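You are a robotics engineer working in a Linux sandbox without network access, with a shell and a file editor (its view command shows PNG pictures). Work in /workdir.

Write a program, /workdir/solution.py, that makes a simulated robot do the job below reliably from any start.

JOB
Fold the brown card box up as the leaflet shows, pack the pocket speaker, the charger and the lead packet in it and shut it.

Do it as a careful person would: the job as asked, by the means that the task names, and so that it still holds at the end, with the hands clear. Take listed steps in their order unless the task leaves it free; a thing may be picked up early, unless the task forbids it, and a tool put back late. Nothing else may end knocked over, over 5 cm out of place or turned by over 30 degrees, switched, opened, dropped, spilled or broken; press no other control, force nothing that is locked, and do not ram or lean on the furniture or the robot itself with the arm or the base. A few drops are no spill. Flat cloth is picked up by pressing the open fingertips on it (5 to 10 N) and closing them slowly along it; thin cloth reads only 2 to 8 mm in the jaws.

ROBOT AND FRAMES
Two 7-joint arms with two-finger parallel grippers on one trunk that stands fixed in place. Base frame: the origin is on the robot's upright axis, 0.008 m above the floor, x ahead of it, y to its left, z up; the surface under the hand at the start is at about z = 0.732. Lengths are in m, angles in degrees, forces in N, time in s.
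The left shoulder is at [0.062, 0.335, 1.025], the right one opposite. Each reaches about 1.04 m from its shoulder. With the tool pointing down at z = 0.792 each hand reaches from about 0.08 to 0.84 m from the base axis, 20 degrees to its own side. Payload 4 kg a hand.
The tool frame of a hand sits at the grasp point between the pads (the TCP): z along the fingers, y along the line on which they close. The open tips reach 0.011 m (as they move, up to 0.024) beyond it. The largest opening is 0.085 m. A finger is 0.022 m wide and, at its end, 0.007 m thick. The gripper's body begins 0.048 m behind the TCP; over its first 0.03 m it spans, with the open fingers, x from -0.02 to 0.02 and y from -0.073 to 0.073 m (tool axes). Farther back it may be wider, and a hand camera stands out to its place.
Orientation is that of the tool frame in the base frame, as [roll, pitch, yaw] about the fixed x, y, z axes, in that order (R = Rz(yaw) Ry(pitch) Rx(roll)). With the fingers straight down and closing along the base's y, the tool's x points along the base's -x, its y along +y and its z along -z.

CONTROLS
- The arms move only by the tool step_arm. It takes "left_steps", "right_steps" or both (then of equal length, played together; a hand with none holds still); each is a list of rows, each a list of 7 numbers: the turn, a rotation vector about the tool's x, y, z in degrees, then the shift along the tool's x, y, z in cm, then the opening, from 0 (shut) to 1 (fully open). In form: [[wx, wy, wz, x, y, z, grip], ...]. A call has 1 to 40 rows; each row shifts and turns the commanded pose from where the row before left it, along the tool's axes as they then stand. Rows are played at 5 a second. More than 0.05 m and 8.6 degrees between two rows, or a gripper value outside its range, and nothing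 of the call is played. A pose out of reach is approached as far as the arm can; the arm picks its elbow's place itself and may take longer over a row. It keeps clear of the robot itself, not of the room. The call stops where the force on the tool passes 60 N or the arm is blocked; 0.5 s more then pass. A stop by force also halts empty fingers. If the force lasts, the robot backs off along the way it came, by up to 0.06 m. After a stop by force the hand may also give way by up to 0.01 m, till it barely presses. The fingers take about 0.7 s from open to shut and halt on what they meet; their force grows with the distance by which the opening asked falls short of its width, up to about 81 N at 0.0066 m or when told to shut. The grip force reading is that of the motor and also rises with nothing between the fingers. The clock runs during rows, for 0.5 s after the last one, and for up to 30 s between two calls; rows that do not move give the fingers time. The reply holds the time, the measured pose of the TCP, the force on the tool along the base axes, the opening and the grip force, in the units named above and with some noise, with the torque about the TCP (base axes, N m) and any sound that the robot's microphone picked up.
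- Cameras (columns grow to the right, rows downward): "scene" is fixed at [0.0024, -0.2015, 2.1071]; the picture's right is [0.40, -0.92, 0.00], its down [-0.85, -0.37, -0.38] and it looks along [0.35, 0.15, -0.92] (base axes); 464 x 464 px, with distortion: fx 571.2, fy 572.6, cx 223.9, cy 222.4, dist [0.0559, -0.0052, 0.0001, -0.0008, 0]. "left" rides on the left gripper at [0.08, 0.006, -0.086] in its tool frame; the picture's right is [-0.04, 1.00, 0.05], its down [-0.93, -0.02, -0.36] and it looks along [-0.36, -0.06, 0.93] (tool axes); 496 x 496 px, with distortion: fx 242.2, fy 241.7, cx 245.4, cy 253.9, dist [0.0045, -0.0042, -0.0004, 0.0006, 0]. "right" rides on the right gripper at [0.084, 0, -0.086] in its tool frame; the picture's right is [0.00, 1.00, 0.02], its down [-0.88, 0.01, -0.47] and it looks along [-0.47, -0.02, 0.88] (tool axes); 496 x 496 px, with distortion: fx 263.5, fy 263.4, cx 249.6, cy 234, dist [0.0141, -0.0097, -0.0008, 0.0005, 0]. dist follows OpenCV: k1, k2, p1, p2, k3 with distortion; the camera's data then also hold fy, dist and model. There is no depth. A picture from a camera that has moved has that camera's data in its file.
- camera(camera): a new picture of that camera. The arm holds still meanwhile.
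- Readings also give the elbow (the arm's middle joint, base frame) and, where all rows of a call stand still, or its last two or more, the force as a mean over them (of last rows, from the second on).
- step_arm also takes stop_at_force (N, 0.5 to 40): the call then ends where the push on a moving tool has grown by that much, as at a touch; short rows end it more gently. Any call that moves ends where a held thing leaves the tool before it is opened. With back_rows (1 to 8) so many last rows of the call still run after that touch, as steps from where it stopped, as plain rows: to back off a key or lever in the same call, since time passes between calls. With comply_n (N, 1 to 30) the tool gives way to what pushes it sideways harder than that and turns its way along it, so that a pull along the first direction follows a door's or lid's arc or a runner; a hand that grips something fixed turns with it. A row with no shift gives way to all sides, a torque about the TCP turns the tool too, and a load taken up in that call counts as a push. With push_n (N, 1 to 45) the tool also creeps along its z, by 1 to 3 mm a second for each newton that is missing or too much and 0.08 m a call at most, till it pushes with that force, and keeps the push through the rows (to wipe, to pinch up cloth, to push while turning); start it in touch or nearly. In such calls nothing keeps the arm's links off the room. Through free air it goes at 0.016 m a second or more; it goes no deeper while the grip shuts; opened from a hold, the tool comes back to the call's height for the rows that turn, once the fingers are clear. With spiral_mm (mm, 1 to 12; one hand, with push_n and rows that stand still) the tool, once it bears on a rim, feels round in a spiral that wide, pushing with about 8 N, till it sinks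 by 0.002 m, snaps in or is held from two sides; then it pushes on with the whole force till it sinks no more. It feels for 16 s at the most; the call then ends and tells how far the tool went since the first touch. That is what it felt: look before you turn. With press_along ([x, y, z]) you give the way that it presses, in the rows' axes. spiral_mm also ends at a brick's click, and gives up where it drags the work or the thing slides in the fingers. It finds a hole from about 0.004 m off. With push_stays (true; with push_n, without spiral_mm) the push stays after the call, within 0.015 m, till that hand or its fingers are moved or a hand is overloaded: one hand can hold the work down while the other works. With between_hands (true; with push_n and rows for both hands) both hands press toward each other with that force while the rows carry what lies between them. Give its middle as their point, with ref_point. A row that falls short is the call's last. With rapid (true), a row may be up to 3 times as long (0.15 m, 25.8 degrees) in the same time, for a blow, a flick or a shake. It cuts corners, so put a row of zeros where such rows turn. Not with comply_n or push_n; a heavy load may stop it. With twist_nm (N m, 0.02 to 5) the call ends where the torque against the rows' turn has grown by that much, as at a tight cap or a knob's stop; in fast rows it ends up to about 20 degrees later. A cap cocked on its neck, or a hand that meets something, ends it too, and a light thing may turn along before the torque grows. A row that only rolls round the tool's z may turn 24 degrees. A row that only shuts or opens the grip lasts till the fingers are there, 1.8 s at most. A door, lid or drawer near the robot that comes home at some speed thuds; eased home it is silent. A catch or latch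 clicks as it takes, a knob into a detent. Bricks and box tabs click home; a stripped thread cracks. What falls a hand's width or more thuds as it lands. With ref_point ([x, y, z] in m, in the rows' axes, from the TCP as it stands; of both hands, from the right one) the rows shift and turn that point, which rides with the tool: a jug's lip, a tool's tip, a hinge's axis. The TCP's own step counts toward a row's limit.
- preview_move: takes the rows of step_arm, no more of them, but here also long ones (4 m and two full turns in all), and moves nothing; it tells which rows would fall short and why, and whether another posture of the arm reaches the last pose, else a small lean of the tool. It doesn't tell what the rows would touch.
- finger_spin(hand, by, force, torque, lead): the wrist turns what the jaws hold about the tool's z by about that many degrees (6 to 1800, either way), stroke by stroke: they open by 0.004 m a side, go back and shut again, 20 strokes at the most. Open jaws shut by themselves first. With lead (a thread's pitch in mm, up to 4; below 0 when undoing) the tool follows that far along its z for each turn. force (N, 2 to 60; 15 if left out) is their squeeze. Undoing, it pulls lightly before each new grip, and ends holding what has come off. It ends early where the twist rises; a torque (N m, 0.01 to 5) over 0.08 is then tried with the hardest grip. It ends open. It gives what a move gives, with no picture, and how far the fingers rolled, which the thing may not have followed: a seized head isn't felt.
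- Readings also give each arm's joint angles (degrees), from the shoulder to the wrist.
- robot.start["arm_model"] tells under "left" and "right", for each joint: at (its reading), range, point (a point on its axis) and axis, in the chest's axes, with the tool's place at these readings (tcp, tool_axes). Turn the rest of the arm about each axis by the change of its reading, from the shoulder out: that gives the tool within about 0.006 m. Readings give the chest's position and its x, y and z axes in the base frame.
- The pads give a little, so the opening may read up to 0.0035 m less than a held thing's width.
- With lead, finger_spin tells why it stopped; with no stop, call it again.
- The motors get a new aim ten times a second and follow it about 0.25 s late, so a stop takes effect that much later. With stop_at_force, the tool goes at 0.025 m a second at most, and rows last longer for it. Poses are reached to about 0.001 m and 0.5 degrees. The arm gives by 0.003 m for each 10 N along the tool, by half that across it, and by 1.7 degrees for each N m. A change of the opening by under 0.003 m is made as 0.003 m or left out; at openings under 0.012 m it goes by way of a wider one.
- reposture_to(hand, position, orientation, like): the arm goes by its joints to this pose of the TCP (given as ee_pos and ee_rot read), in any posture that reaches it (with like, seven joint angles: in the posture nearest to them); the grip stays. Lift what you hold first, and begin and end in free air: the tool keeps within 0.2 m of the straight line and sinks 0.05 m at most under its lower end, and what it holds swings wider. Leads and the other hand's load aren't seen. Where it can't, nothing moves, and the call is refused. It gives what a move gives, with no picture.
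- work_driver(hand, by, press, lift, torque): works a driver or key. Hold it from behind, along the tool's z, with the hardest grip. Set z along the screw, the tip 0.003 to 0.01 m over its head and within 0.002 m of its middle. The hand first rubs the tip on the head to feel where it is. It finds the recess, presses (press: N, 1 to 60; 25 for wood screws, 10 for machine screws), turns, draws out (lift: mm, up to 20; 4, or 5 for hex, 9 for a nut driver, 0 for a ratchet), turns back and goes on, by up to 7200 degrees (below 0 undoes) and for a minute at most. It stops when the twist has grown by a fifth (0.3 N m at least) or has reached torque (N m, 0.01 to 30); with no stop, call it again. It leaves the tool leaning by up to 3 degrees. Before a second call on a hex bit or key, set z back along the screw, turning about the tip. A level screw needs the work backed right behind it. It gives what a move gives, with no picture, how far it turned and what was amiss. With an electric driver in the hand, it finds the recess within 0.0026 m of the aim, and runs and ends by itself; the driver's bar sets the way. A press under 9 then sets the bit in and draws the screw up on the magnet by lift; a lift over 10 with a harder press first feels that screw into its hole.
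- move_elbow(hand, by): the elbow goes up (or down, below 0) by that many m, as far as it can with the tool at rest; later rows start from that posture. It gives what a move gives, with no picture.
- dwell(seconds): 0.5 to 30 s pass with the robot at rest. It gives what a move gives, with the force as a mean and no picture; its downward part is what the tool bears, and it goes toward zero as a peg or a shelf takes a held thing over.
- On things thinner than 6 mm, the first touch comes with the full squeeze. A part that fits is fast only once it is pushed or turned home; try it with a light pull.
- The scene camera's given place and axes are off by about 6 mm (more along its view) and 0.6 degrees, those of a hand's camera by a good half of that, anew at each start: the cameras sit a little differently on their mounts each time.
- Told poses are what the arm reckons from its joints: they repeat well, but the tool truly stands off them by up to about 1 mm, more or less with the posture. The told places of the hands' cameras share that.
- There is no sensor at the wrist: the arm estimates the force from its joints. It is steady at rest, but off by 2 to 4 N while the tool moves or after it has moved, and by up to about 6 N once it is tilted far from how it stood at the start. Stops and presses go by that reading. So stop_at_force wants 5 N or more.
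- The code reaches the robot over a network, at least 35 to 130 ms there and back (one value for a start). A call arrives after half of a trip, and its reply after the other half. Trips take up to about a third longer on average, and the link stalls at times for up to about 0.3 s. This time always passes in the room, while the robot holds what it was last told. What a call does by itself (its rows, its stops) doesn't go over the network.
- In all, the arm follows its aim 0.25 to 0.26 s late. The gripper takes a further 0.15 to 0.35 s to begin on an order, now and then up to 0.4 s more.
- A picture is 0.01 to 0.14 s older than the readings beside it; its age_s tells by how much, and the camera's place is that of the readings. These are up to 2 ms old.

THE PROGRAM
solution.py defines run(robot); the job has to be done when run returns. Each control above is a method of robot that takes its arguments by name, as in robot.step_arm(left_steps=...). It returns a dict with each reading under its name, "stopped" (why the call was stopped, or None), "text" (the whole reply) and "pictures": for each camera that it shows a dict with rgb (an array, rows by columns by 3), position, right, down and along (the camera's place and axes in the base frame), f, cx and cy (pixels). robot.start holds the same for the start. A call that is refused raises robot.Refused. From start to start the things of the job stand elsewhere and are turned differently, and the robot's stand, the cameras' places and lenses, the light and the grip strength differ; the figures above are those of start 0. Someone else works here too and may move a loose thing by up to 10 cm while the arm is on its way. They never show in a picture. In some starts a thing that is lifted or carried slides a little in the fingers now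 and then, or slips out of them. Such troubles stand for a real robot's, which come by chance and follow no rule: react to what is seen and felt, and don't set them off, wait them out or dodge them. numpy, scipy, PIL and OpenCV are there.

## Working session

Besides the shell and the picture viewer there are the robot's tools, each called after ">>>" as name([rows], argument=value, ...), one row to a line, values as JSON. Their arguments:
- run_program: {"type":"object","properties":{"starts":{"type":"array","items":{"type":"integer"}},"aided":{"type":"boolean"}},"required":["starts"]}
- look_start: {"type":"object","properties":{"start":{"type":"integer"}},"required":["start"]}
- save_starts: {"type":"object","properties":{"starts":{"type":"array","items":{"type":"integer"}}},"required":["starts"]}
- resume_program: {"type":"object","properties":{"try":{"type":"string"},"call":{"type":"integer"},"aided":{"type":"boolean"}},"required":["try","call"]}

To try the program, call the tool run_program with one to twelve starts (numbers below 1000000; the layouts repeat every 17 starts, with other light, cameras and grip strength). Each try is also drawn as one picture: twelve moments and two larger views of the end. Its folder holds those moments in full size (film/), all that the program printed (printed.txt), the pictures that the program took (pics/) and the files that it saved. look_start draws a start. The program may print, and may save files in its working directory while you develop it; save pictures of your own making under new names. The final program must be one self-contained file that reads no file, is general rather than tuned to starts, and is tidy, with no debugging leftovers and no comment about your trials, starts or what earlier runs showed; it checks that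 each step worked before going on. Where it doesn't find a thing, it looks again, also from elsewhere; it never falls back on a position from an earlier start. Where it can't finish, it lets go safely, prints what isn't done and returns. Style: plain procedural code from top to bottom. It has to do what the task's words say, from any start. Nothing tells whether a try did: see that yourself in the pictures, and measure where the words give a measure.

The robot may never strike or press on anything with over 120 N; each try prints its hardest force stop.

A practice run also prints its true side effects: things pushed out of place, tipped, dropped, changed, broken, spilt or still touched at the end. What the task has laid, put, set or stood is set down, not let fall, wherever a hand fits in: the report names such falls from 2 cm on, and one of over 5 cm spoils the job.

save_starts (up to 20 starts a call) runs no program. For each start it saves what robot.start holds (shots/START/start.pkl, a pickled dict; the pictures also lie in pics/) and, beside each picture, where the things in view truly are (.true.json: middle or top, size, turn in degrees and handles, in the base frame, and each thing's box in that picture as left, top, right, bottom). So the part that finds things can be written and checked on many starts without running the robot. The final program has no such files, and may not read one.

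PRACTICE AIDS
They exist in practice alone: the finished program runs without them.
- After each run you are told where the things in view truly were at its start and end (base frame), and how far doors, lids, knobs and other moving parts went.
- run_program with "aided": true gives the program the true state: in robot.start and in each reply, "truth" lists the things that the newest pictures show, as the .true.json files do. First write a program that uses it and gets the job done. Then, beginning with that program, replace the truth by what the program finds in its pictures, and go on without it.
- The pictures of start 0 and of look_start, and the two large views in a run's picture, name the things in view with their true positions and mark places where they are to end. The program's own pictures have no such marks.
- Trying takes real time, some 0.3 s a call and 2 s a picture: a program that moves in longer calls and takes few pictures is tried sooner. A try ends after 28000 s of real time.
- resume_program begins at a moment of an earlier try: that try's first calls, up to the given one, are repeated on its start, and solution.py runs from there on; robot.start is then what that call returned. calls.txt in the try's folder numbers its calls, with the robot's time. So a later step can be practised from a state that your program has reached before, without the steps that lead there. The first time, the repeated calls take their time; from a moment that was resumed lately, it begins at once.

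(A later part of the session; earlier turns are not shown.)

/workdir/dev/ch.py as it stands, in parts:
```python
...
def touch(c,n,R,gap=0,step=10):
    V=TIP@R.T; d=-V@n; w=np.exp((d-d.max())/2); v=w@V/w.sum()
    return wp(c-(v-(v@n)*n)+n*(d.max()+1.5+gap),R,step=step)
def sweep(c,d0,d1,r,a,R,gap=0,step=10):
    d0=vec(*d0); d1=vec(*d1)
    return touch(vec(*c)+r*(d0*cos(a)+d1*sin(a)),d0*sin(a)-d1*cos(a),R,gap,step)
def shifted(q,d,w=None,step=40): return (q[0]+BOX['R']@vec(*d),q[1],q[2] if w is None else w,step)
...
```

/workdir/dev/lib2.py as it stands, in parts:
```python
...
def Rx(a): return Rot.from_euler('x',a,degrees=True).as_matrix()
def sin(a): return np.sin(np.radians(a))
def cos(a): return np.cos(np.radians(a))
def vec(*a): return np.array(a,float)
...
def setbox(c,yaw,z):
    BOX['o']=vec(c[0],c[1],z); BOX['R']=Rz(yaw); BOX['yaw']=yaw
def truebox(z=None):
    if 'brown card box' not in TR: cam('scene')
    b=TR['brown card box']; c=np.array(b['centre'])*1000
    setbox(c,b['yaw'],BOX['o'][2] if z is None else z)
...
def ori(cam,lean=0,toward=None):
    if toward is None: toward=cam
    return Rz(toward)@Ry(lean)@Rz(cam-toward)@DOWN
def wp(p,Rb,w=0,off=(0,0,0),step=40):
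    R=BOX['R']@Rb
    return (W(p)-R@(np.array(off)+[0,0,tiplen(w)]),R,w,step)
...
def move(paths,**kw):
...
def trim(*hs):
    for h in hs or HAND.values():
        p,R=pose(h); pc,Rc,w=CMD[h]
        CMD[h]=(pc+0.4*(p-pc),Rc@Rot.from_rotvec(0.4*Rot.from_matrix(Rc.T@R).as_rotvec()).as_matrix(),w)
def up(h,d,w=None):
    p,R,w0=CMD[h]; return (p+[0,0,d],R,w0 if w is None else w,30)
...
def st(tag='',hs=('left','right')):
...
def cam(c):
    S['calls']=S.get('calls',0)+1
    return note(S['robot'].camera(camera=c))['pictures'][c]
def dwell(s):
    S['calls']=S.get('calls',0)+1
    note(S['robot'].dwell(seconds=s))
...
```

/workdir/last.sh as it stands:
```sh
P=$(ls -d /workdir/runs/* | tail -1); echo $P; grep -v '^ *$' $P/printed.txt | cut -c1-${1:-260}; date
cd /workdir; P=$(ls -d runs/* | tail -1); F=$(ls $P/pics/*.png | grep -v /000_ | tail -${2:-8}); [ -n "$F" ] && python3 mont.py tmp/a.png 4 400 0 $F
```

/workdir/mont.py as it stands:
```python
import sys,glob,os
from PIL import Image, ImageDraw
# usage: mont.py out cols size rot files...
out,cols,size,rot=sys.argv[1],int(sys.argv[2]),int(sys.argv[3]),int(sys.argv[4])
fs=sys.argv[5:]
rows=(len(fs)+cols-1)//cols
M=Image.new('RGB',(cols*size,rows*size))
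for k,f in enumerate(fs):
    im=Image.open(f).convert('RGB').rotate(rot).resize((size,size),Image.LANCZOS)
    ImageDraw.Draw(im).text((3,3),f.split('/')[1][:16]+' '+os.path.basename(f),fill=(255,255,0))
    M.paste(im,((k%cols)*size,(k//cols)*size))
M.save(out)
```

```bash
cd /workdir; bash last.sh 260 8
```

```text
/workdir/runs/029_start1
  4  293.8 press      L[-3.9 191.3 87.0] e[-0.6 1.0 -0.3] F[-1.4 -1.5 -1.1] w0.0/62 R[87.9 -47.1 46.0] e[0.1 0.1 -7.0] F[2.7 -4.3 20.5] w0.0/67 | RS89 RBE90 LBE90 FW89 WT81 IW98 BW43 LID1 RW89 LW104 FL87 box[0.0 0.0 1.3] -87.0 t0
  5  297.5 upright    L[-4.8 70.9 130.7] e[-0.2 0.2 0.8] F[-1.9 1.6 1.9] w0.0/63 R[87.9 -47.0 46.0] e[0.1 0.0 -7.0] F[2.6 -4.0 20.4] w0.0/68 | RS89 RBE90 LBE90 FW89 WT81 IW98 BW86 LID6 RW89 LW104 FL87 box[0.0 0.0 1.3] -87.0 t0
  6  300.5 lid        L[4.4 5.8 74.0] e[0.5 -0.3 1.6] F[-0.5 1.0 3.3] w0.0/62 R[87.9 -46.8 46.0] e[0.1 -0.2 -7.0] F[2.3 -3.7 20.2] w0.0/68 | RS89 RBE90 LBE90 FW89 WT81 IW98 BW91 LID68 RW89 LW103 FL87 box[-1.1 -0.9 1.3] -87.0 t0
  8  303.0 off        L[4.5 8.5 74.5] e[0.6 0.0 1.1] F[-0.2 -1.3 3.2] w0.0/62 R[26.8 -86.3 56.2] e[-0.6 0.3 -0.1] F[2.5 -0.2 2.7] w0.0/62 | LS91 RBE90 LBE90 FW89 WT81 IW98 BW91 LID66 RW89 LW103 FL87 box[0.0 0.0 1.3] -87.0 t0
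  9  304.4 guide      L[4.5 8.5 74.5] e[0.6 0.0 1.1] F[0.2 -1.1 2.9] w0.0/62 R[26.7 -68.2 56.2] e[-0.7 0.2 -0.1] F[0.1 -0.8 3.6] w0.0/62 | RS89 RBE90 LBE90 FW89 WT81 IW98 BW91 LID66 RW89 LW103 FL87 box[0.0 0.0 1.3] -87.0 t0
 10  305.4 guide      L[4.5 8.6 74.5] e[0.6 -0.1 1.1] F[0.1 -1.0 3.0] w0.0/62 R[26.8 -62.7 56.2] e[-0.8 0.7 -0.1] F[0.1 -3.2 2.6] w0.0/62 | RS89 RBE90 LBE90 FW89 WT81 IW98 BW90 LID66 RW89 LW103 FL88 box[0.0 0.0 1.3] -87.0 t0
 11  306.1 guide      L[4.6 8.9 74.9] e[0.4 -0.4 0.7] F[0.3 -0.6 3.1] w0.0/62 R[27.3 -57.5 56.1] e[-1.2 0.5 -0.0] F[0.7 -3.2 3.6] w0.0/63 | RS89 RBE90 LBE90 FW89 WT81 IW98 BW90 LID66 RW89 LW103 FL96 box[0.1 1.0 1.3] -87.0 t0
 13  307.1 in         L[4.2 5.8 71.6] e[0.9 -5.6 -5.5] F[-2.0 7.2 10.3] w0.0/62 R[26.8 -57.7 56.3] e[-0.7 0.6 -0.2] F[0.3 -3.7 4.1] w0.0/62 | RS89 RFE90 LBE90 FW89 WT81 IW98 BW91 LID69 RW89 LW103 FL97 box[-1.1 -0.9 1.3] -87.0 t0
 15  310.3 off        L[5.2 3.2 71.9] e[-0.1 -3.1 -5.8] F[-0.8 2.8 10.4] w0.0/62 R[116.1 -63.8 86.5] e[-0.0 -0.2 -0.4] F[-1.1 -1.5 3.9] w0.0/62 | RFE90 RBE90 LBE90 FW89 WT81 IW98 BW91 LID69 RW89 LW103 FL97 box[-0.2 -3.0 1.3] -86.0 t0
 16  311.1 lid        L[5.1 3.1 71.7] e[0.1 -5.2 -10.8] F[-2.5 2.6 19.8] w0.0/63 R[116.2 -63.9 86.6] e[-0.1 -0.1 -0.5] F[-1.1 -1.5 3.9] w0.0/62 | RFE90 RBE90 LBE90 FW89 WT81 IW98 BW91 LID69 RW89 LW103 FL97 box[-0.2 -3.0 1.3] -86.0 t0
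 17  311.8 lid        L[5.1 3.0 71.5] e[0.1 -6.6 -15.0] F[-3.2 2.8 26.1] w0.0/62 R[116.2 -64.0 86.6] e[-0.1 0.0 -0.5] F[-1.1 -1.5 3.8] w0.0/62 | RFE90 RBE90 LBE90 FW89 WT84 IW96 BW91 LID69 RW89 LW103 FL97 box[-0.2 -3.0 1.3] -86.0 t0
 18  312.6 lid        L[4.8 4.9 70.7] e[0.5 -9.7 -18.8] F[-5.0 3.1 32.7] w0.0/62 R[116.2 -64.1 86.6] e[-0.1 0.1 -0.5] F[-1.1 -1.5 3.8] w0.0/63 | LS91 RBE90 LBE90 FW89 WT88 IW91 BW88 LID72 RW89 LW103 FL94 box[-0.2 -3.0 1.3] -86.0 t0
 19  313.4 lid        L[5.0 6.1 70.3] e[0.2 -11.6 -21.4] F[-7.7 4.9 37.8] w0.0/68 R[116.2 -64.1 86.7] e[-0.1 0.1 -0.6] F[-1.1 -1.4 3.9] w0.0/62 | LS91 RBE90 LBE90 FW89 WT90 IW89 BW86 LID74 RW89 LW103 FL91 box[-0.2 -3.0 1.3] -86.0 t0
 20  315.9 home       L[5.1 6.1 70.2] e[0.1 -11.6 -21.3] F[-7.3 5.1 37.3] w0.0/68 R[116.2 -64.1 86.7] e[-0.1 0.1 -0.6] F[-1.2 -1.5 4.0] w0.0/61 | LS91 RBE90 LBE90 FW89 WT92 IW87 BW86 LID75 RW89 LW103 FL91 box[-0.2 -3.0 1.3] -86.0 t0
 23  317.8 lift       L[5.2 4.3 70.5] e[0.0 -9.9 -16.6] F[-3.6 5.8 30.3] w0.0/62 | LS91 RBE90 LBE90 FW89 WT92 IW87 BW89 LID72 RW89 LW103 FL94 box[-0.2 -3.0 1.3] -86.0 t0
 25  319.6 lift       L[5.2 2.6 70.8] e[0.0 -8.3 -11.9] F[-5.0 5.5 22.1] w0.0/62 | LS91 RBE90 LBE90 FW89 WT92 IW87 BW91 LID69 RW89 LW103 FL97 box[-0.2 -3.0 1.3] -86.0 t0
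 27  321.4 lift       L[5.6 -0.6 71.0] e[-0.4 -5.2 -7.1] F[-1.0 5.6 13.2] w0.0/62 | RFE90 RBE90 LBE90 FW89 WT92 IW87 BW91 LID69 RW89 LW103 FL97 box[0.6 -7.0 1.3] -87.0 t0
 29  323.2 lift       L[4.9 -4.5 71.0] e[0.2 -1.6 -2.2] F[-0.0 1.1 6.1] w0.0/62 | RFE90 RBE90 LBE90 FW89 WT92 IW87 BW91 LID69 RW89 LW103 FL97 box[0.4 -11.0 1.3] -87.0 t0
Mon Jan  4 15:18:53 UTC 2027
```

View /workdir/tmp/a.png

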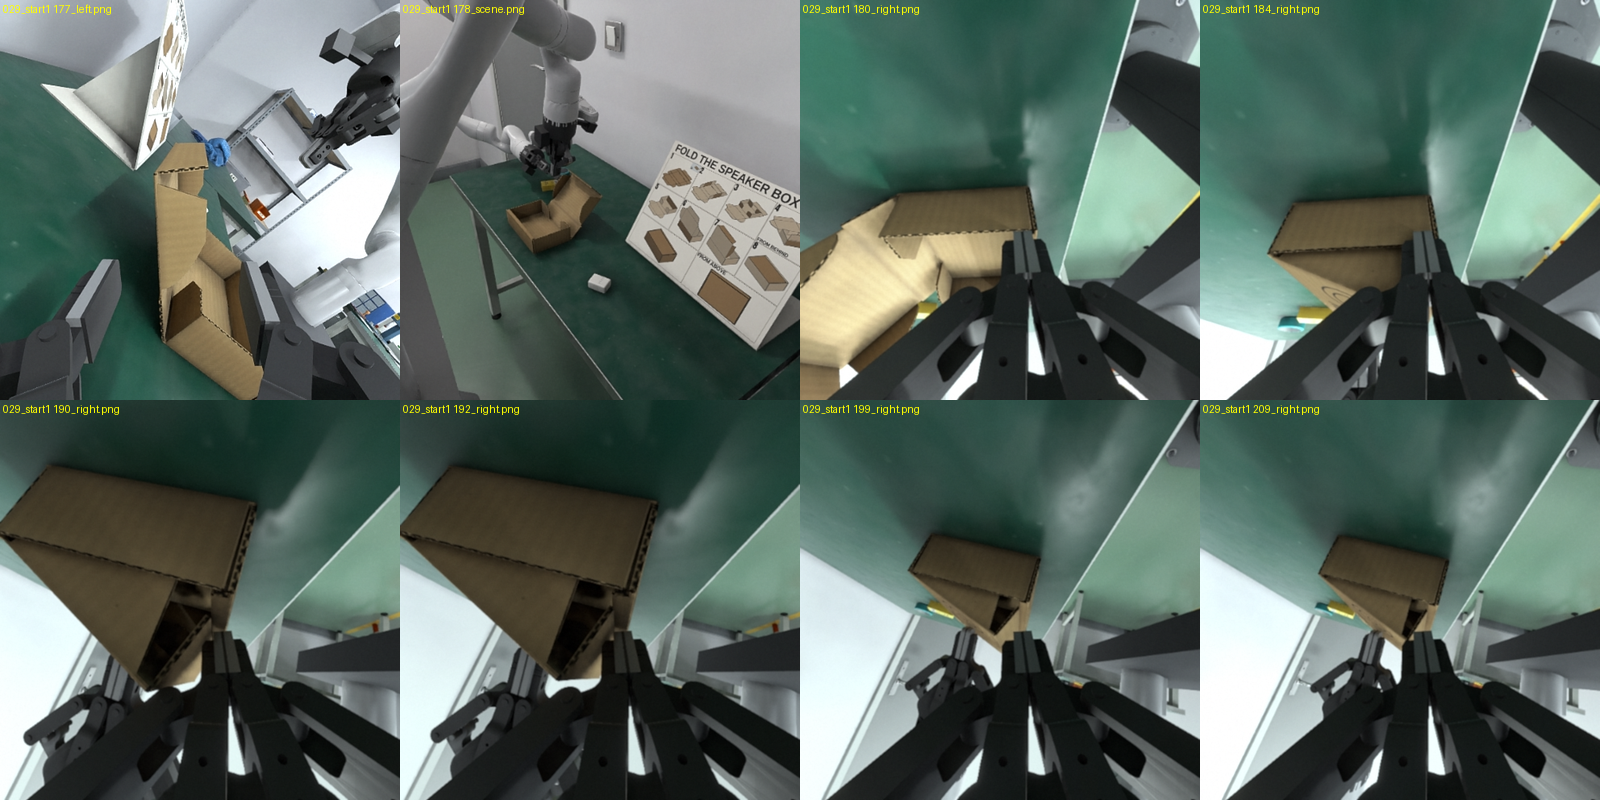

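```bash
cd /workdir; cat dev/lib2.py dev/ch.py > solution.py; cat >> solution.py <<'E'
def main():
    setbox((477,12),-87,748.7); truebox()
    R=ori(180,20,180); h='left'
    lid=lambda a,gap=0,step=12: sweep((-5,56.5,46.6),(0,0,1),(0,-1,0),np.interp(a,(10,50),(86,62)),a,R,gap,step)
    Rg=Rx(20)@ori(0,45,0)
    g=lambda y,z=60,step=5: touch(vec(35,y,z),vec(0,-1,0),Rg,0,step)
    for y in (-40,-36):
        move({'right':[g(y)]}); st('guide')
    move({h:[lid(71),lid(75)]}); st('in'); cam('right')
    move({'right':[g(-70),shifted(g(-70),(90,20,30))]}); st('off')
    for a in (82,86,90,93):
        move({h:[lid(a)]}); st('lid')
    dwell(2); st('home'); cam('right')
    for k in range(4):
        move({'left':[up('left',5)]}); dwell(0.5); st('lift',['left'])
    cam('right')
E
```

```text
(no output)
```

>>> resume_program(try="029_start1", call=147, aided=true)

```text
start 1: the program ran to its end; ended at 324 s after 20 calls; force stops 0; side effects: speaker box lid is still touched; picture: runs/030_start1/film.png
truly, at the start (base frame, m): brown card box middle [0.501, -0.023, 0.75], turned -72.0 degrees; pocket speaker middle [0.687, 0.281, 0.759], turned -144.0 degrees; brown card box inside top [0.503, -0.022, 0.752], turned -72.0 degrees; charger middle [0.509, -0.279, 0.759], turned -149.0 degrees; lead packet middle [0.613, 0.22, 0.759], turned 75.0 degrees; brown card box right front ear middle [0.457, -0.152, 0.75], turned to -0.0 degrees (shut 90.0, open 0.0); brown card box right side middle [0.535, -0.127, 0.75], turned to 0.0 degrees (shut 90.0, open 0.0); brown card box right back ear middle [0.609, -0.102, 0.75], turned to 0.0 degrees (shut 90.0, open 0.0); brown card box front wall middle [0.426, -0.047, 0.75], turned to -0.0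 degrees (shut 90.0, open 0.0); brown card box wall top middle [0.401, -0.055, 0.75], turned to -0.0 degrees (shut 90.0, open 0.0); brown card box inner wall middle [0.377, -0.063, 0.75], turned to -0.0 degrees (shut 90.0, open 0.0); brown card box back wall middle [0.576, 0.001, 0.75], turned to -0.0 degrees (shut 90.0, open 0.0); brown card box right lid wing middle [0.679, -0.068, 0.75], turned to 0.0 degrees (shut 90.0, open 0.0); leaflet middle [0.766, -0.371, 0.882], turned -87.0 degrees; brown card box lid middle [0.647, 0.024, 0.75], turned to -0.0 degrees (shut 90.0, open 0.0); brown card box left back ear middle [0.542, 0.105, 0.75], turned to 0.0 degrees (shut 90.0, open 0.0)
truly, at the end (base frame, m): brown card box middle [0.465, 0.003, 0.75], turned -85.0 degrees; pocket speaker middle [0.687, 0.281, 0.759], turned -144.0 degrees; brown card box inside top [0.466, 0.004, 0.752], turned -85.0 degrees; charger middle [0.509, -0.279, 0.759], turned -149.0 degrees; lead packet middle [0.613, 0.22, 0.759], turned 75.0 degrees; brown card box lid middle [0.474, 0.004, 0.808], turned to 80.0 degrees (shut 90.0, open 0.0); brown card box lid flap middle [0.421, 0.0, 0.803], turned to 93.1 degrees (shut 90.0, open 0.0); brown card box wall top middle [0.411, -0.001, 0.796], turned to 81.4 degrees (shut 90.0, open 0.0); brown card box inner wall middle [0.415, -0.001, 0.774], turned to 97.6 degrees (shut 90.0, open 0.0); brown card box front wall middle [0.408, -0.001, 0.773], turned to 89.4 degrees (shut 90.0, open 0.0); brown card box back wall middle [0.523, 0.008, 0.773], turned to 85.8 degrees (shut 90.0, open 0.0); brown card box left lid wing middle [0.462, 0.082, 0.793], turned to 103.4 degrees (shut 90.0, open 0.0); brown card box right lid wing middle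 [0.475, -0.078, 0.793], turned to 89.1 degrees (shut 90.0, open 0.0); brown card box right front ear middle [0.416, -0.059, 0.773], turned to 89.6 degrees (shut 90.0, open 0.0); brown card box left back ear middle [0.513, 0.069, 0.773], turned to 89.3 degrees (shut 90.0, open 0.0); brown card box left side middle [0.457, 0.089, 0.773], turned to 90.6 degrees (shut 90.0, open 0.0)
truly, parts that move: brown card box right front ear turns from 90 (shut) to 0 (open) degrees: -0 at the start, -0 to 89.6 on the way, 89.6 at the end; brown card box right side turns from 90 (shut) to 0 (open) degrees: 0 at the start, 0 to 88.8 on the way, 88.8 at the end; brown card box right back ear turns from 90 (shut) to 0 (open) degrees: 0 at the start, 0 to 90.5 on the way, 89.5 at the end; brown card box front wall turns from 90 (shut) to 0 (open) degrees: -0 at the start, -0 to 89.4 on the way, 89.4 at the end; brown card box wall top turns from 90 (shut) to 0 (open) degrees: -0 at the start, -0 to 81.4 on the way, 81.4 at the end; brown card box inner wall turns from 90 (shut) to 0 (open) degrees: -0 at the start, -0 to 97.7 on the way, 97.6 at the end; brown card box back wall turns from 90 (shut) to 0 (open) degrees: -0 at the start, -0 to 90.6 on the way, 85.8 at the end; brown card box right lid wing turns from 90 (shut) to 0 (open) degrees: 0 at the start, 0 to 89.1 on the way, 89.1 at the end
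```

```bash
cd /workdir; bash last.sh 260 8
```

```text
/workdir/runs/030_start1
  1  306.9 guide      L[4.1 7.8 74.4] e[0.2 0.1 0.3] F[-0.2 0.2 3.5] w0.0/63 R[25.7 -54.2 56.5] e[0.2 0.3 -0.3] F[0.1 -4.1 5.5] w0.0/62 | RS89 RFE90 LBE90 FW89 WT81 IW98 BW91 LID67 RW89 LW103 FL102 box[-0.9 1.1 1.3] -86.0 t0
  2  307.6 guide      L[4.3 7.7 74.6] e[0.0 0.2 0.1] F[-1.2 -0.2 2.5] w0.0/62 R[26.0 -50.0 57.1] e[-0.0 0.1 -0.9] F[-0.6 -3.9 6.1] w0.0/62 | RS89 RFE90 LBE90 FW89 WT81 IW98 BW90 LID67 RW89 LW103 FL106 box[-0.9 2.0 1.3] -85.0 t0
  3  308.6 in         L[5.0 3.4 70.0] e[0.1 -2.5 -2.0] F[-2.4 3.5 4.9] w0.0/63 R[25.9 -50.2 56.7] e[0.1 0.2 -0.5] F[-0.1 -3.7 6.1] w0.0/62 | RS89 RFE90 LBE90 FW89 WT81 IW98 BW91 LID72 RW89 LW103 FL110 box[-1.9 2.1 1.3] -85.0 t0
  5  311.2 off        L[5.8 0.4 67.5] e[-0.8 0.4 0.5] F[-0.6 -2.3 2.4] w0.0/62 R[116.1 -64.0 85.9] e[-0.1 0.1 0.3] F[0.5 0.4 1.4] w0.0/62 | RFE90 RBE90 LBE90 FW89 WT81 IW98 BW90 LID75 RW89 LW103 FL99 box[-1.1 -1.9 1.3] -85.0 t0
  6  312.0 lid        L[4.7 -3.5 60.1] e[0.4 0.8 0.7] F[0.5 0.6 2.3] w0.0/62 R[116.0 -64.0 85.9] e[-0.1 0.1 0.3] F[0.4 0.3 1.6] w0.0/62 | RFE90 RBE90 LBE90 FW89 WT81 IW98 BW91 LID82 RW89 LW103 FL96 box[-2.2 -2.9 1.3] -85.0 t0
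  7  312.7 lid        L[5.6 -4.9 56.4] e[-0.5 0.7 0.0] F[-0.3 -1.6 3.6] w0.0/62 R[116.0 -64.1 85.9] e[-0.1 0.2 0.3] F[0.4 0.1 1.6] w0.0/62 | RFE90 RBE90 LBE90 FW89 WT81 IW98 BW90 LID85 RW89 LW103 FL94 box[-1.2 -3.9 1.3] -85.0 t0
  8  313.5 lid        L[5.4 -5.3 51.4] e[-0.3 -0.2 0.4] F[-0.3 -3.5 4.7] w0.0/68 R[116.1 -64.0 85.9] e[-0.1 0.1 0.3] F[0.5 0.2 1.6] w0.0/62 | RFE90 RBE90 LBE90 FW89 WT81 IW98 BW90 LID90 RW89 LW103 FL90 box[-1.3 -4.9 1.3] -85.0 t0
  9  314.3 lid        L[5.1 -6.7 48.8] e[-0.0 0.4 -0.0] F[-1.0 -1.7 4.8] w0.0/63 R[115.9 -64.0 85.9] e[-0.0 0.1 0.3] F[0.5 0.2 1.6] w0.0/62 | RFE90 RBE90 LBE90 FW89 WT81 IW98 BW91 LID93 RW89 LW103 FL87 box[-1.3 -5.9 1.3] -85.0 t0
 10  316.8 home       L[5.2 -6.9 48.8] e[-0.1 0.6 -0.0] F[-1.4 -2.2 4.4] w0.0/62 R[115.9 -64.0 85.9] e[-0.0 0.1 0.3] F[0.5 0.2 1.6] w0.0/62 | RFE90 RBE90 LBE90 FW89 WT81 IW98 BW91 LID93 RW89 LW103 FL87 box[-1.3 -5.9 1.3] -85.0 t0
 13  318.7 lift       L[5.3 -6.8 53.2] e[-0.2 0.5 0.6] F[-2.3 -0.1 1.1] w0.0/68 | RFE90 RBE90 LBE90 FW89 WT81 IW98 BW87 LID92 RW89 LW103 FL88 box[-1.3 -5.9 1.3] -85.0 t0
 15  320.5 lift       L[5.3 -6.8 58.6] e[-0.2 0.5 0.2] F[-1.1 -1.4 0.3] w0.0/62 | RFE90 RBE90 LBE89 FW89 WT81 IW98 BW87 LID87 RW89 LW103 FL91 box[-1.4 -6.9 1.3] -85.0 t0
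 17  322.3 lift       L[5.2 -6.8 62.8] e[-0.1 0.5 1.0] F[-2.1 -1.0 -1.9] w0.0/62 | RFE90 RBE90 LBE89 FW89 WT81 IW98 BW86 LID84 RW89 LW103 FL92 box[-1.4 -6.9 1.3] -85.0 t0
 19  324.1 lift       L[5.0 -6.7 68.1] e[0.1 0.4 0.7] F[-1.0 -2.1 -0.5] w0.0/63 | RFE90 RBE90 LBE89 FW89 WT81 IW98 BW86 LID80 RW89 LW103 FL93 box[-1.4 -6.9 1.3] -85.0 t0
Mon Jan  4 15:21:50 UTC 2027
```

```bash
cd /workdir
cat >> dev/ch.py <<'E'
def fgrip(b,lean,d=12,w=0,step=12): return wp(vec(35,56.5,1.5)+Rx(b)@vec(0,148.2,0),ori(0,lean,-90),w,(0,0,d),step)
def flap4():
    move({'right':[fgrip(90,0,-22,7),fgrip(90,0,10,7),fgrip(90,0,10)]}); dwell(0.5); st('flap grip')
    move({'right':[fgrip(90-50*u,25*u,10) for u in np.linspace(0,1,10)]}); st('flap'); dwell(3); cam('left'); st('held')
    move({'right':[fgrip(44,5,10),fgrip(44,5,10,30),fgrip(44,5,70,30,25)]}); cam('left'); st('free')
E
cat dev/lib2.py dev/ch.py > solution.py; cat >> solution.py <<'E'
def main():
    setbox((477,12),-87,748.7); CMD['right']=wp((35,56.5,127),ori(0))[:3]
    flap4()
E
```

```text
(no output)
```

>>> resume_program(try="027_start1", call=123, aided=true)

```text
start 1: the program ran to its end; ended at 273 s after 7 calls; force stops 0; side effects: none; picture: runs/031_start1/film.png
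truly, at the start (base frame, m): brown card box middle [0.501, -0.023, 0.75], turned -72.0 degrees; pocket speaker middle [0.687, 0.281, 0.759], turned -144.0 degrees; brown card box inside top [0.503, -0.022, 0.752], turned -72.0 degrees; charger middle [0.509, -0.279, 0.759], turned -149.0 degrees; lead packet middle [0.613, 0.22, 0.759], turned 75.0 degrees; brown card box right front ear middle [0.457, -0.152, 0.75], turned to -0.0 degrees (shut 90.0, open 0.0); brown card box right side middle [0.535, -0.127, 0.75], turned to 0.0 degrees (shut 90.0, open 0.0); brown card box right back ear middle [0.609, -0.102, 0.75], turned to 0.0 degrees (shut 90.0, open 0.0); brown card box front wall middle [0.426, -0.047, 0.75], turned to -0.0 degrees (shut 90.0, open 0.0); brown card box wall top middle [0.401, -0.055, 0.75], turned to -0.0 degrees (shut 90.0, open 0.0); brown card box inner wall middle [0.377, -0.063, 0.75], turned to -0.0 degrees (shut 90.0, open 0.0); brown card box back wall middle [0.576, 0.001, 0.75], turned to -0.0 degrees (shut 90.0, open 0.0); brown card box right lid wing middle [0.679, -0.068, 0.75], turned to 0.0 degrees (shut 90.0, open 0.0); leaflet middle [0.766, -0.371, 0.882], turned -87.0 degrees; brown card box lid middle [0.647, 0.024, 0.75], turned to -0.0 degrees (shut 90.0, open 0.0); brown card box left back ear middle [0.542, 0.105, 0.75], turned to 0.0 degrees (shut 90.0, open 0.0)
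truly, at the end (base frame, m): brown card box middle [0.55, 0.018, 0.75], turned -90.0 degrees; pocket speaker middle [0.687, 0.281, 0.759], turned -144.0 degrees; brown card box inside top [0.552, 0.018, 0.752], turned -90.0 degrees; charger middle [0.509, -0.279, 0.759], turned -149.0 degrees; lead packet middle [0.613, 0.22, 0.759], turned 75.0 degrees; brown card box lid flap middle [0.681, 0.017, 0.896], turned to -0.3 degrees (shut 90.0, open 0.0); brown card box right lid wing middle [0.641, -0.065, 0.839], turned to 89.1 degrees (shut 90.0, open 0.0); brown card box lid middle [0.656, 0.017, 0.831], turned to 23.6 degrees (shut 90.0, open 0.0); brown card box left side middle [0.551, 0.104, 0.773], turned to 90.7 degrees (shut 90.0, open 0.0); brown card box left lid wing middle [0.642, 0.099, 0.839], turned to 92.5 degrees (shut 90.0, open 0.0); brown card box right back ear middle [0.603, -0.044, 0.773], turned to 90.2 degrees (shut 90.0, open 0.0); brown card box back wall middle [0.623, 0.018, 0.767], turned to 45.9 degrees (shut 90.0, open 0.0); brown card box wall top middle [0.497, 0.018, 0.796], turned to 81.3 degrees (shut 90.0, open 0.0); brown card box left back ear middle [0.604, 0.078, 0.773], turned to 90.0 degrees (shut 90.0, open 0.0); brown card box right side middle [0.55, -0.069, 0.773], turned to 88.8 degrees (shut 90.0, open 0.0); brown card box inner wall middle [0.5, 0.018, 0.774], turned to 97.7 degrees (shut 90.0, open 0.0)
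truly, parts that move: brown card box right front ear turns from 90 (shut) to 0 (open) degrees: -0 at the start, -0 to 89.6 on the way, 89.6 at the end; brown card box right side turns from 90 (shut) to 0 (open) degrees: 0 at the start, 0 to 88.8 on the way, 88.8 at the end; brown card box right back ear turns from 90 (shut) to 0 (open) degrees: 0 at the start, 0 to 90.5 on the way, 90.2 at the end; brown card box front wall turns from 90 (shut) to 0 (open) degrees: -0 at the start, -0 to 89.4 on the way, 89.4 at the end; brown card box wall top turns from 90 (shut) to 0 (open) degrees: -0 at the start, -0 to 81.3 on the way, 81.3 at the end; brown card box inner wall turns from 90 (shut) to 0 (open) degrees: -0 at the start, -0 to 97.7 on the way, 97.7 at the end; brown card box back wall turns from 90 (shut) to 0 (open) degrees: -0 at the start, -0 to 80.5 on the way, 45.9 at the end; brown card box right lid wing turns from 90 (shut) to 0 (open) degrees: 0 at the start, 0 to 89.1 on the way, 89.1 at the end
```

```bash
cd /workdir; bash last.sh 260 8; tail -1 $(ls -d runs/* | tail -1)/calls.txt
```

```text
/workdir/runs/031_start1
  2  262.3 flap grip  L[-149.6 20.0 129.5] e[-0.4 0.5 -0.1] F[0.2 -0.2 -0.1] w0.0/62 R[35.1 56.2 160.2] e[-0.2 0.3 -0.6] F[0.2 -0.5 1.7] w2.9/72 | RS89 LS91 RFE90 RBE90 LBE90 FW89 WT81 IW98 BW66 LID6 RW89 LW92 box[-1.2 -3.9 18.3] -87.0 t17
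  3  266.6 flap       L[-149.4 19.8 129.6] e[-0.6 0.7 -0.2] F[0.8 -0.6 0.4] w0.0/62 R[33.5 169.6 115.8] e[1.3 -3.3 -9.9] F[0.1 1.1 10.7] w2.9/72 | RS89 LS91 RFE90 RBE90 LBE90 FW89 WT81 IW98 BW69 LID47 RW89 LW92 box[-2.1 132.3 1.3] -87.0 t0
  5  270.2 held       L[-149.4 19.8 129.6] e[-0.6 0.7 -0.2] F[0.7 -0.6 0.3] w0.0/62 R[33.5 169.7 115.4] e[1.3 -3.4 -9.5] F[-0.1 1.5 10.2] w2.9/73 | RS89 RFE90 LFE90 RBE90 LBE90 FW89 WT81 IW98 BW68 LID48 RW89 LW92 FL-1 box[-2.1 132.3 1.3] -87.0 t0
  7  272.8 free       L[-149.5 19.9 129.5] e[-0.5 0.6 -0.1] F[0.4 -1.1 0.2] w0.0/62 R[34.9 157.6 173.9] e[0.0 -0.5 0.3] F[0.6 -0.4 -0.2] w30.1/0 | RS89 LS91 RFE90 RBE90 LBE90 FW89 WT81 IW98 BW46 LID24 RW89 LW92 box[-2.2 73.2 1.3] -90.0 t0
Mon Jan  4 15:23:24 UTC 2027
130 272.9 s camera
```

```bash
cd /workdir; cat dev/lib2.py dev/ch.py > solution.py; cat >> solution.py <<'E'
def main():
    setbox((477,12),-87,748.7); CMD['right']=wp((35,56.5,127),ori(0))[:3]
    q=lambda z,w,y=-60: wp((-40,y,z),ori(180,10,180),w)
    move({'left':[wp((-120,-50,130),ori(160,30,180),36),q(90,36),q(18,36),q(18,0),q(18,0,-55)]}); st('hold')
    flap4()
    move({'left':[q(18,36,-55),q(100,36,-55)]}); cam('left'); st('free')
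E
```

```text
(no output)
```

>>> resume_program(try="027_start1", call=123, aided=true)

```text
start 1: the program ran to its end; ended at 278 s after 10 calls; force stops 0; side effects: none; picture: runs/032_start1/film.png
truly, at the start (base frame, m): brown card box middle [0.501, -0.023, 0.75], turned -72.0 degrees; pocket speaker middle [0.687, 0.281, 0.759], turned -144.0 degrees; brown card box inside top [0.503, -0.022, 0.752], turned -72.0 degrees; charger middle [0.509, -0.279, 0.759], turned -149.0 degrees; lead packet middle [0.613, 0.22, 0.759], turned 75.0 degrees; brown card box right front ear middle [0.457, -0.152, 0.75], turned to -0.0 degrees (shut 90.0, open 0.0); brown card box right side middle [0.535, -0.127, 0.75], turned to 0.0 degrees (shut 90.0, open 0.0); brown card box right back ear middle [0.609, -0.102, 0.75], turned to 0.0 degrees (shut 90.0, open 0.0); brown card box front wall middle [0.426, -0.047, 0.75], turned to -0.0 degrees (shut 90.0, open 0.0); brown card box wall top middle [0.401, -0.055, 0.75], turned to -0.0 degrees (shut 90.0, open 0.0); brown card box inner wall middle [0.377, -0.063, 0.75], turned to -0.0 degrees (shut 90.0, open 0.0); brown card box back wall middle [0.576, 0.001, 0.75], turned to -0.0 degrees (shut 90.0, open 0.0); brown card box right lid wing middle [0.679, -0.068, 0.75], turned to 0.0 degrees (shut 90.0, open 0.0); leaflet middle [0.766, -0.371, 0.882], turned -87.0 degrees; brown card box lid middle [0.647, 0.024, 0.75], turned to -0.0 degrees (shut 90.0, open 0.0); brown card box left back ear middle [0.542, 0.105, 0.75], turned to 0.0 degrees (shut 90.0, open 0.0)
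truly, at the end (base frame, m): brown card box middle [0.473, 0.013, 0.75], turned -87.0 degrees; pocket speaker middle [0.687, 0.281, 0.759], turned -144.0 degrees; brown card box inside top [0.475, 0.014, 0.752], turned -87.0 degrees; charger middle [0.509, -0.279, 0.759], turned -149.0 degrees; lead packet middle [0.613, 0.22, 0.759], turned 75.0 degrees; brown card box wall top middle [0.42, 0.011, 0.796], turned to 80.7 degrees (shut 90.0, open 0.0); brown card box lid flap middle [0.642, 0.022, 0.868], turned to 39.8 degrees (shut 90.0, open 0.0); brown card box inner wall middle [0.424, 0.011, 0.774], turned to 98.2 degrees (shut 90.0, open 0.0); brown card box front wall middle [0.417, 0.011, 0.773], turned to 89.4 degrees (shut 90.0, open 0.0); brown card box left side middle [0.469, 0.1, 0.773], turned to 90.7 degrees (shut 90.0, open 0.0); brown card box right lid wing middle [0.597, -0.063, 0.829], turned to 89.1 degrees (shut 90.0, open 0.0); brown card box lid middle [0.601, 0.02, 0.815], turned to 0.7 degrees (shut 90.0, open 0.0); brown card box left back ear middle [0.523, 0.077, 0.773], turned to 90.4 degrees (shut 90.0, open 0.0); brown card box back wall middle [0.547, 0.017, 0.766], turned to 41.8 degrees (shut 90.0, open 0.0); brown card box right side middle [0.478, -0.073, 0.773], turned to 88.8 degrees (shut 90.0, open 0.0); brown card box left lid wing middle [0.588, 0.101, 0.829], turned to 92.5 degrees (shut 90.0, open 0.0)
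truly, parts that move: brown card box right front ear turns from 90 (shut) to 0 (open) degrees: -0 at the start, -0 to 89.8 on the way, 89.6 at the end; brown card box right side turns from 90 (shut) to 0 (open) degrees: 0 at the start, 0 to 88.8 on the way, 88.8 at the end; brown card box right back ear turns from 90 (shut) to 0 (open) degrees: 0 at the start, 0 to 90.5 on the way, 90.5 at the end; brown card box front wall turns from 90 (shut) to 0 (open) degrees: -0 at the start, -0 to 90.4 on the way, 89.4 at the end; brown card box wall top turns from 90 (shut) to 0 (open) degrees: -0 at the start, -0 to 81.3 on the way, 80.7 at the end; brown card box inner wall turns from 90 (shut) to 0 (open) degrees: -0 at the start, -0 to 100.1 on the way, 98.2 at the end; brown card box back wall turns from 90 (shut) to 0 (open) degrees: -0 at the start, -0 to 86 on the way, 41.8 at the end; brown card box right lid wing turns from 90 (shut) to 0 (open) degrees: 0 at the start, 0 to 89.1 on the way, 89.1 at the end
```

```bash
cd /workdir; bash last.sh 260 8; tail -1 $(ls -d runs/* | tail -1)/calls.txt
```

```text
/workdir/runs/032_start1
  1  263.0 hold       L[-39.9 -55.3 17.9] e[-0.2 0.3 -0.1] F[2.8 -2.1 2.2] w9.3/78 R[34.8 57.3 127.5] e[0.1 -0.7 -0.6] F[-2.4 0.8 1.5] w2.9/72 | RS89 LS91 RFE90 RBE90 LBE90 FW90 WT81 IW100 BW86 LID4 RW89 LW92 box[-1.1 -1.9 2.3] -87.0 t0
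  3  266.4 flap grip  L[-40.0 -54.9 18.1] e[0.0 -0.0 -0.3] F[-0.6 -2.8 1.5] w9.3/78 R[35.1 57.3 159.9] e[-0.2 -0.7 -0.3] F[-2.3 2.0 2.0] w2.9/72 | RS89 LS91 RFE90 RBE90 LBE90 FW90 WT81 IW100 BW84 LID6 RW89 LW92 FL-1 box[-1.1 -1.9 3.3] -87.0 t1
  4  270.8 flap       L[-40.3 -54.3 18.0] e[0.4 -0.7 -0.2] F[-1.2 1.0 -0.3] w9.3/78 R[34.4 165.1 106.4] e[0.5 0.5 -0.8] F[-4.0 -1.7 0.7] w2.9/72 | RS89 LS91 RFE90 RBE90 LBE90 FW90 WT81 IW100 BW38 LID3 RW89 LW92 FL73 box[-1.1 -0.9 2.3] -87.0 t0
  6  274.3 held       L[-39.9 -54.4 17.8] e[-0.0 -0.5 -0.0] F[-3.2 -0.7 0.6] w9.3/78 R[34.8 165.2 106.2] e[0.2 0.5 -0.6] F[2.9 -2.0 1.5] w2.9/72 | RS89 LS91 RFE90 LFE90 LBE90 FW90 WT81 IW100 BW38 LID3 RW89 LW92 FL73 box[-1.1 -0.9 2.3] -87.0 t0
  8  276.8 free       L[-40.1 -55.1 17.8] e[0.1 0.1 -0.0] F[-0.2 -3.1 -0.1] w9.3/77 R[35.0 157.3 174.4] e[-0.1 -0.3 -0.2] F[-0.1 -0.2 -0.5] w30.1/0 | RS89 LS91 RFE90 LFE90 RBE90 LBE90 FW90 WT81 IW100 BW42 LID1 RW89 FL40 box[-1.1 -1.9 2.3] -87.0 t0
 10  278.4 free       L[-39.7 -55.0 100.3] e[-0.3 -0.0 -0.4] F[-0.9 -1.2 -0.1] w35.8/0 R[34.6 157.1 173.8] e[0.2 -0.2 0.3] F[0.4 -0.7 -0.4] w30.1/0 | RS89 LS91 RFE90 RBE90 LBE90 FW89 WT81 IW98 BW42 LID1 RW89 LW92 FL40 box[-1.2 -3.9 1.3] -87.0 t0
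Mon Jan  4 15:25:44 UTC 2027
133 278.4 s camera
```

```bash
cd /workdir; cat >> dev/ch.py <<'E'
def onflap(th,fl,d,gap=0,step=8):
    c=vec(-20,56.5-103.1*sin(th),46.6+103.1*cos(th))
    return sweep(c,(0,0,1),(0,-1,0),d,th+fl,ori(90,8,-90),gap,step)
def shut3():
    Rh=ori(0,22,0); R=ori(90,8,-90); h='left'
    edge=lambda b,gap=0,z=0,step=14: wp((-20,56.5+148*cos(b)+16+gap,1.5+148*sin(b)-12+z),R,step=step)
    lid=lambda a,gap=0,step=12: sweep((-20,56.5,46.6),(0,0,1),(0,-1,0),90,a,R,gap,step)
    move({'right':[wp((88,-47,130),Rh),wp((88,-47,58),Rh)],h:[wp((-100,60,220),ori(130,10,180)),edge(42,18,90,40),edge(42,18,0,30)]}); trim(); cam('right')
    move({'right':[wp((88,-47,39),Rh,step=4)]}); st('press')
    move({h:[edge(b) for b in (44,55,65,75,85,90)]}); st('upright')
    move({h:[lid(a) for a in (10,20,30,40)]}); st('lid'); cam('right')
    for P in (((52,48,8),(52,50,22)),((57,70,22),(61,90,22)),((65,105,22),(68,114,22)),((73.5,110,22),)):
        move({h:[onflap(*p) for p in P]}); st('flap'); cam('right')
    move({h:[shifted(onflap(73.5,110,22),(0,-14,2),step=3)]}); dwell(2); st('off'); cam('right')
E
cat dev/lib2.py dev/ch.py > solution.py; cat >> solution.py <<'E'
def main():
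    setbox((477,12),-87,748.7); cam('scene'); truebox()
    shut3()
    R=ori(90,8,-90)
    if TR['lid']['now']>65:
        move({'left':[wp((-20,-68,100),R),wp((-10,-25,100),R),wp((-10,-25,72),R,step=8)]}); st('top')
        move({'right':[wp((100,-50,70),ori(0,22,0),step=8),wp((130,-50,90),ori(0,22,0))]})
        move({'left':[wp((-10,-28,47),R,step=5)]}); dwell(3); st('home')
        move({'left':[wp((-10,-28,67),R,step=5)]}); st('free')
        for k in range(3): dwell(5); st('later',[])
        cam('right')
E
```

```text
(no output)
```

>>> resume_program(try="032_start1", call=133, aided=true)

```text
start 1: the program ran to its end; ended at 328 s after 27 calls; force stops 0; side effects: speaker box lid is still touched; picture: runs/033_start1/film.png
truly, at the start (base frame, m): brown card box middle [0.501, -0.023, 0.75], turned -72.0 degrees; pocket speaker middle [0.687, 0.281, 0.759], turned -144.0 degrees; brown card box inside top [0.503, -0.022, 0.752], turned -72.0 degrees; charger middle [0.509, -0.279, 0.759], turned -149.0 degrees; lead packet middle [0.613, 0.22, 0.759], turned 75.0 degrees; brown card box right front ear middle [0.457, -0.152, 0.75], turned to -0.0 degrees (shut 90.0, open 0.0); brown card box right side middle [0.535, -0.127, 0.75], turned to 0.0 degrees (shut 90.0, open 0.0); brown card box right back ear middle [0.609, -0.102, 0.75], turned to 0.0 degrees (shut 90.0, open 0.0); brown card box front wall middle [0.426, -0.047, 0.75], turned to -0.0 degrees (shut 90.0, open 0.0); brown card box wall top middle [0.401, -0.055, 0.75], turned to -0.0 degrees (shut 90.0, open 0.0); brown card box inner wall middle [0.377, -0.063, 0.75], turned to -0.0 degrees (shut 90.0, open 0.0); brown card box back wall middle [0.576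, 0.001, 0.75], turned to -0.0 degrees (shut 90.0, open 0.0); brown card box right lid wing middle [0.679, -0.068, 0.75], turned to 0.0 degrees (shut 90.0, open 0.0); leaflet middle [0.766, -0.371, 0.882], turned -87.0 degrees; brown card box lid middle [0.647, 0.024, 0.75], turned to -0.0 degrees (shut 90.0, open 0.0); brown card box left back ear middle [0.542, 0.105, 0.75], turned to 0.0 degrees (shut 90.0, open 0.0)
truly, at the end (base frame, m): brown card box middle [0.415, 0.022, 0.75], turned -56.0 degrees; pocket speaker middle [0.687, 0.281, 0.759], turned -144.0 degrees; brown card box inside top [0.416, 0.023, 0.752], turned -56.0 degrees; charger middle [0.509, -0.279, 0.759], turned -149.0 degrees; lead packet middle [0.613, 0.22, 0.759], turned 75.0 degrees; brown card box lid middle [0.425, 0.029, 0.812], turned to 75.9 degrees (shut 90.0, open 0.0); brown card box back wall middle [0.464, 0.055, 0.773], turned to 85.1 degrees (shut 90.0, open 0.0); brown card box lid flap middle [0.369, -0.008, 0.826], turned to 27.5 degrees (shut 90.0, open 0.0); brown card box right lid wing middle [0.464, -0.044, 0.798], turned to 88.9 degrees (shut 90.0, open 0.0); brown card box right back ear middle [0.494, 0.001, 0.773], turned to 89.1 degrees (shut 90.0, open 0.0); brown card box wall top middle [0.37, -0.007, 0.796], turned to 80.7 degrees (shut 90.0, open 0.0); brown card box inner wall middle [0.373, -0.005, 0.774], turned to 98.2 degrees (shut 90.0, open 0.0); brown card box right side middle [0.463, -0.05, 0.773], turned to 88.8 degrees (shut 90.0, open 0.0); brown card box front wall middle [0.368, -0.009, 0.773], turned to 89.4 degrees (shut 90.0, open 0.0); brown card box left back ear middle [0.426, 0.103, 0.773], turned to 89.4 degrees (shut 90.0, open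 0.0); brown card box right front ear middle [0.403, -0.056, 0.774], turned to 89.6 degrees (shut 90.0, open 0.0)
truly, parts that move: brown card box right front ear turns from 90 (shut) to 0 (open) degrees: -0 at the start, -0 to 89.9 on the way, 89.6 at the end; brown card box right side turns from 90 (shut) to 0 (open) degrees: 0 at the start, 0 to 88.8 on the way, 88.8 at the end; brown card box right back ear turns from 90 (shut) to 0 (open) degrees: 0 at the start, 0 to 90.5 on the way, 89.1 at the end; brown card box front wall turns from 90 (shut) to 0 (open) degrees: -0 at the start, -0 to 90.4 on the way, 89.4 at the end; brown card box wall top turns from 90 (shut) to 0 (open) degrees: -0 at the start, -0 to 81.3 on the way, 80.7 at the end; brown card box inner wall turns from 90 (shut) to 0 (open) degrees: -0 at the start, -0 to 100.1 on the way, 98.2 at the end; brown card box back wall turns from 90 (shut) to 0 (open) degrees: -0 at the start, -0 to 90.6 on the way, 85.1 at the end; brown card box right lid wing turns from 90 (shut) to 0 (open) degrees: 0 at the start, 0 to 89.1 on the way, 88.9 at the end
```

```bash
cd /workdir; bash last.sh 260 8; tail -1 $(ls -d runs/* | tail -1)/calls.txt
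```

```text
/workdir/runs/033_start1
  4  283.7 press      L[-19.7 200.3 89.4] e[-0.1 0.3 -0.7] F[-0.3 -1.8 -0.3] w0.0/62 R[88.2 -46.0 45.8] e[-0.2 -1.0 -6.8] F[2.9 -4.5 18.6] w0.0/67 | RS89 RBE90 LBE90 FW89 WT81 IW98 BW42 LID1 RW89 LW92 FL40 box[0.0 0.0 1.3] -87.0 t0
  5  286.6 upright    L[-19.9 71.5 137.9] e[-0.1 1.1 -0.4] F[-0.2 2.5 -0.5] w0.0/68 R[88.1 -45.9 45.8] e[-0.1 -1.1 -6.8] F[2.7 -4.4 18.6] w0.0/68 | RS89 RBE90 LBE90 FW89 WT81 IW98 BW86 LID6 RW89 LW92 FL40 box[0.0 0.0 1.3] -87.0 t0
  6  288.8 lid        L[-20.5 10.9 117.6] e[0.5 0.4 -0.3] F[-1.9 -0.3 3.1] w0.0/68 R[88.1 -45.7 45.8] e[-0.1 -1.2 -6.8] F[2.1 -3.7 18.9] w0.0/68 | RS89 RBE90 LBE90 FW89 WT81 IW98 BW91 LID38 RW89 LW92 FL40 box[-2.2 -2.9 2.3] -86.0 t0
  8  292.0 flap       L[-19.7 -51.2 107.0] e[-0.2 0.6 -0.1] F[-2.0 0.7 1.9] w0.0/62 R[86.3 -44.8 45.7] e[1.6 -2.1 -6.7] F[-0.3 -2.0 16.8] w0.0/67 | RS89 LS91 RBE90 FW89 WT81 IW98 BW91 LID53 RW89 LW92 FL40 box[-14.1 -39.3 1.3] -64.0 t0
 10  293.6 flap       L[-19.5 -57.2 75.0] e[-0.4 0.2 0.9] F[-1.5 -1.5 2.6] w0.0/62 R[86.4 -44.8 45.7] e[1.5 -2.0 -6.7] F[-0.3 -2.0 16.8] w0.0/68 | RS89 LS91 RFE90 FW89 WT81 IW98 BW91 LID72 RW89 LW92 FL40 box[-14.1 -39.3 1.3] -64.0 t0
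 12  294.9 flap       L[-20.9 -50.6 59.6] e[0.9 -0.1 0.3] F[-2.3 -3.7 3.7] w0.0/62 R[86.4 -44.8 45.6] e[1.5 -2.0 -6.6] F[-0.2 -1.9 16.5] w0.0/68 | RS89 LS91 RFE90 FW89 WT81 IW98 BW88 LID85 RW89 LW92 FL40 box[-14.1 -39.3 1.3] -64.0 t0
 14  295.9 flap       L[-20.4 -50.0 56.4] e[0.5 -3.2 -6.0] F[-5.9 1.1 15.7] w0.0/68 R[86.4 -44.8 45.6] e[1.5 -2.0 -6.6] F[-0.3 -1.8 16.4] w0.0/68 | RS88 LS91 RFE90 FW89 WT81 IW98 BW87 LID88 RW89 LW92 FL31 box[-14.1 -39.3 1.3] -64.0 t0
 17  300.0 off        L[-18.0 -63.3 56.2] e[-1.9 -3.8 -3.8] F[-3.1 3.8 9.1] w0.0/68 R[86.4 -44.5 45.5] e[1.5 -2.3 -6.5] F[-0.5 -1.5 16.1] w0.0/68 | RS88 LS91 RFE90 FW90 WT81 IW98 BW87 LID88 RW89 LW92 FL28 box[-14.7 -51.3 1.3] -56.0 t0
 19  302.4 top        L[-9.8 -24.9 71.3] e[-0.1 -0.1 0.7] F[-0.7 -2.5 2.4] w0.0/62 R[86.4 -44.4 45.5] e[1.5 -2.4 -6.5] F[-0.3 -0.9 17.1] w0.0/68 | RS88 RFE90 RBE89 FW89 WT81 IW98 BW84 LID73 RW89 LW92 FL31 box[-14.8 -52.3 1.3] -56.0 t0
 22  309.7 home       L[-9.5 -27.6 52.4] e[-0.4 -0.4 -5.4] F[-2.3 -2.6 15.4] w0.0/68 R[130.5 -49.8 89.8] e[-0.5 -0.1 0.2] F[-1.3 -0.2 1.6] w0.0/62 | RS89 RFE90 RBE89 LBE89 FW89 WT81 IW98 BW87 LID90 RW89 FL14 box[-13.8 -53.4 1.3] -56.0 t0
 23  311.0 free       L[-10.2 -27.7 66.3] e[0.2 -0.3 0.7] F[-1.7 -3.3 -0.3] w0.0/62 R[130.5 -49.7 89.7] e[-0.5 -0.2 0.3] F[-1.3 -0.3 1.7] w0.0/62 | RS89 RBE89 LBE89 FW89 WT81 IW98 BW85 LID76 RW89 LW92 FL28 box[-13.0 -57.4 1.3] -56.0 t0
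 24  316.6 later      | RS89 RBE89 LBE89 FW89 WT81 IW98 BW85 LID76 RW89 LW92 FL28 box[-13.0 -57.4 1.3] -56.0 t0
 25  322.1 later      | RS89 RBE89 LBE89 FW89 WT81 IW98 BW85 LID76 RW89 LW92 FL28 box[-12.0 -57.4 1.3] -56.0 t0
 26  327.7 later      | RS89 RBE89 LBE89 FW89 WT81 IW98 BW85 LID76 RW89 LW92 FL28 box[-12.0 -57.4 1.3] -56.0 t0
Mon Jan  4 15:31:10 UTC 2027
160 327.7 s camera
```

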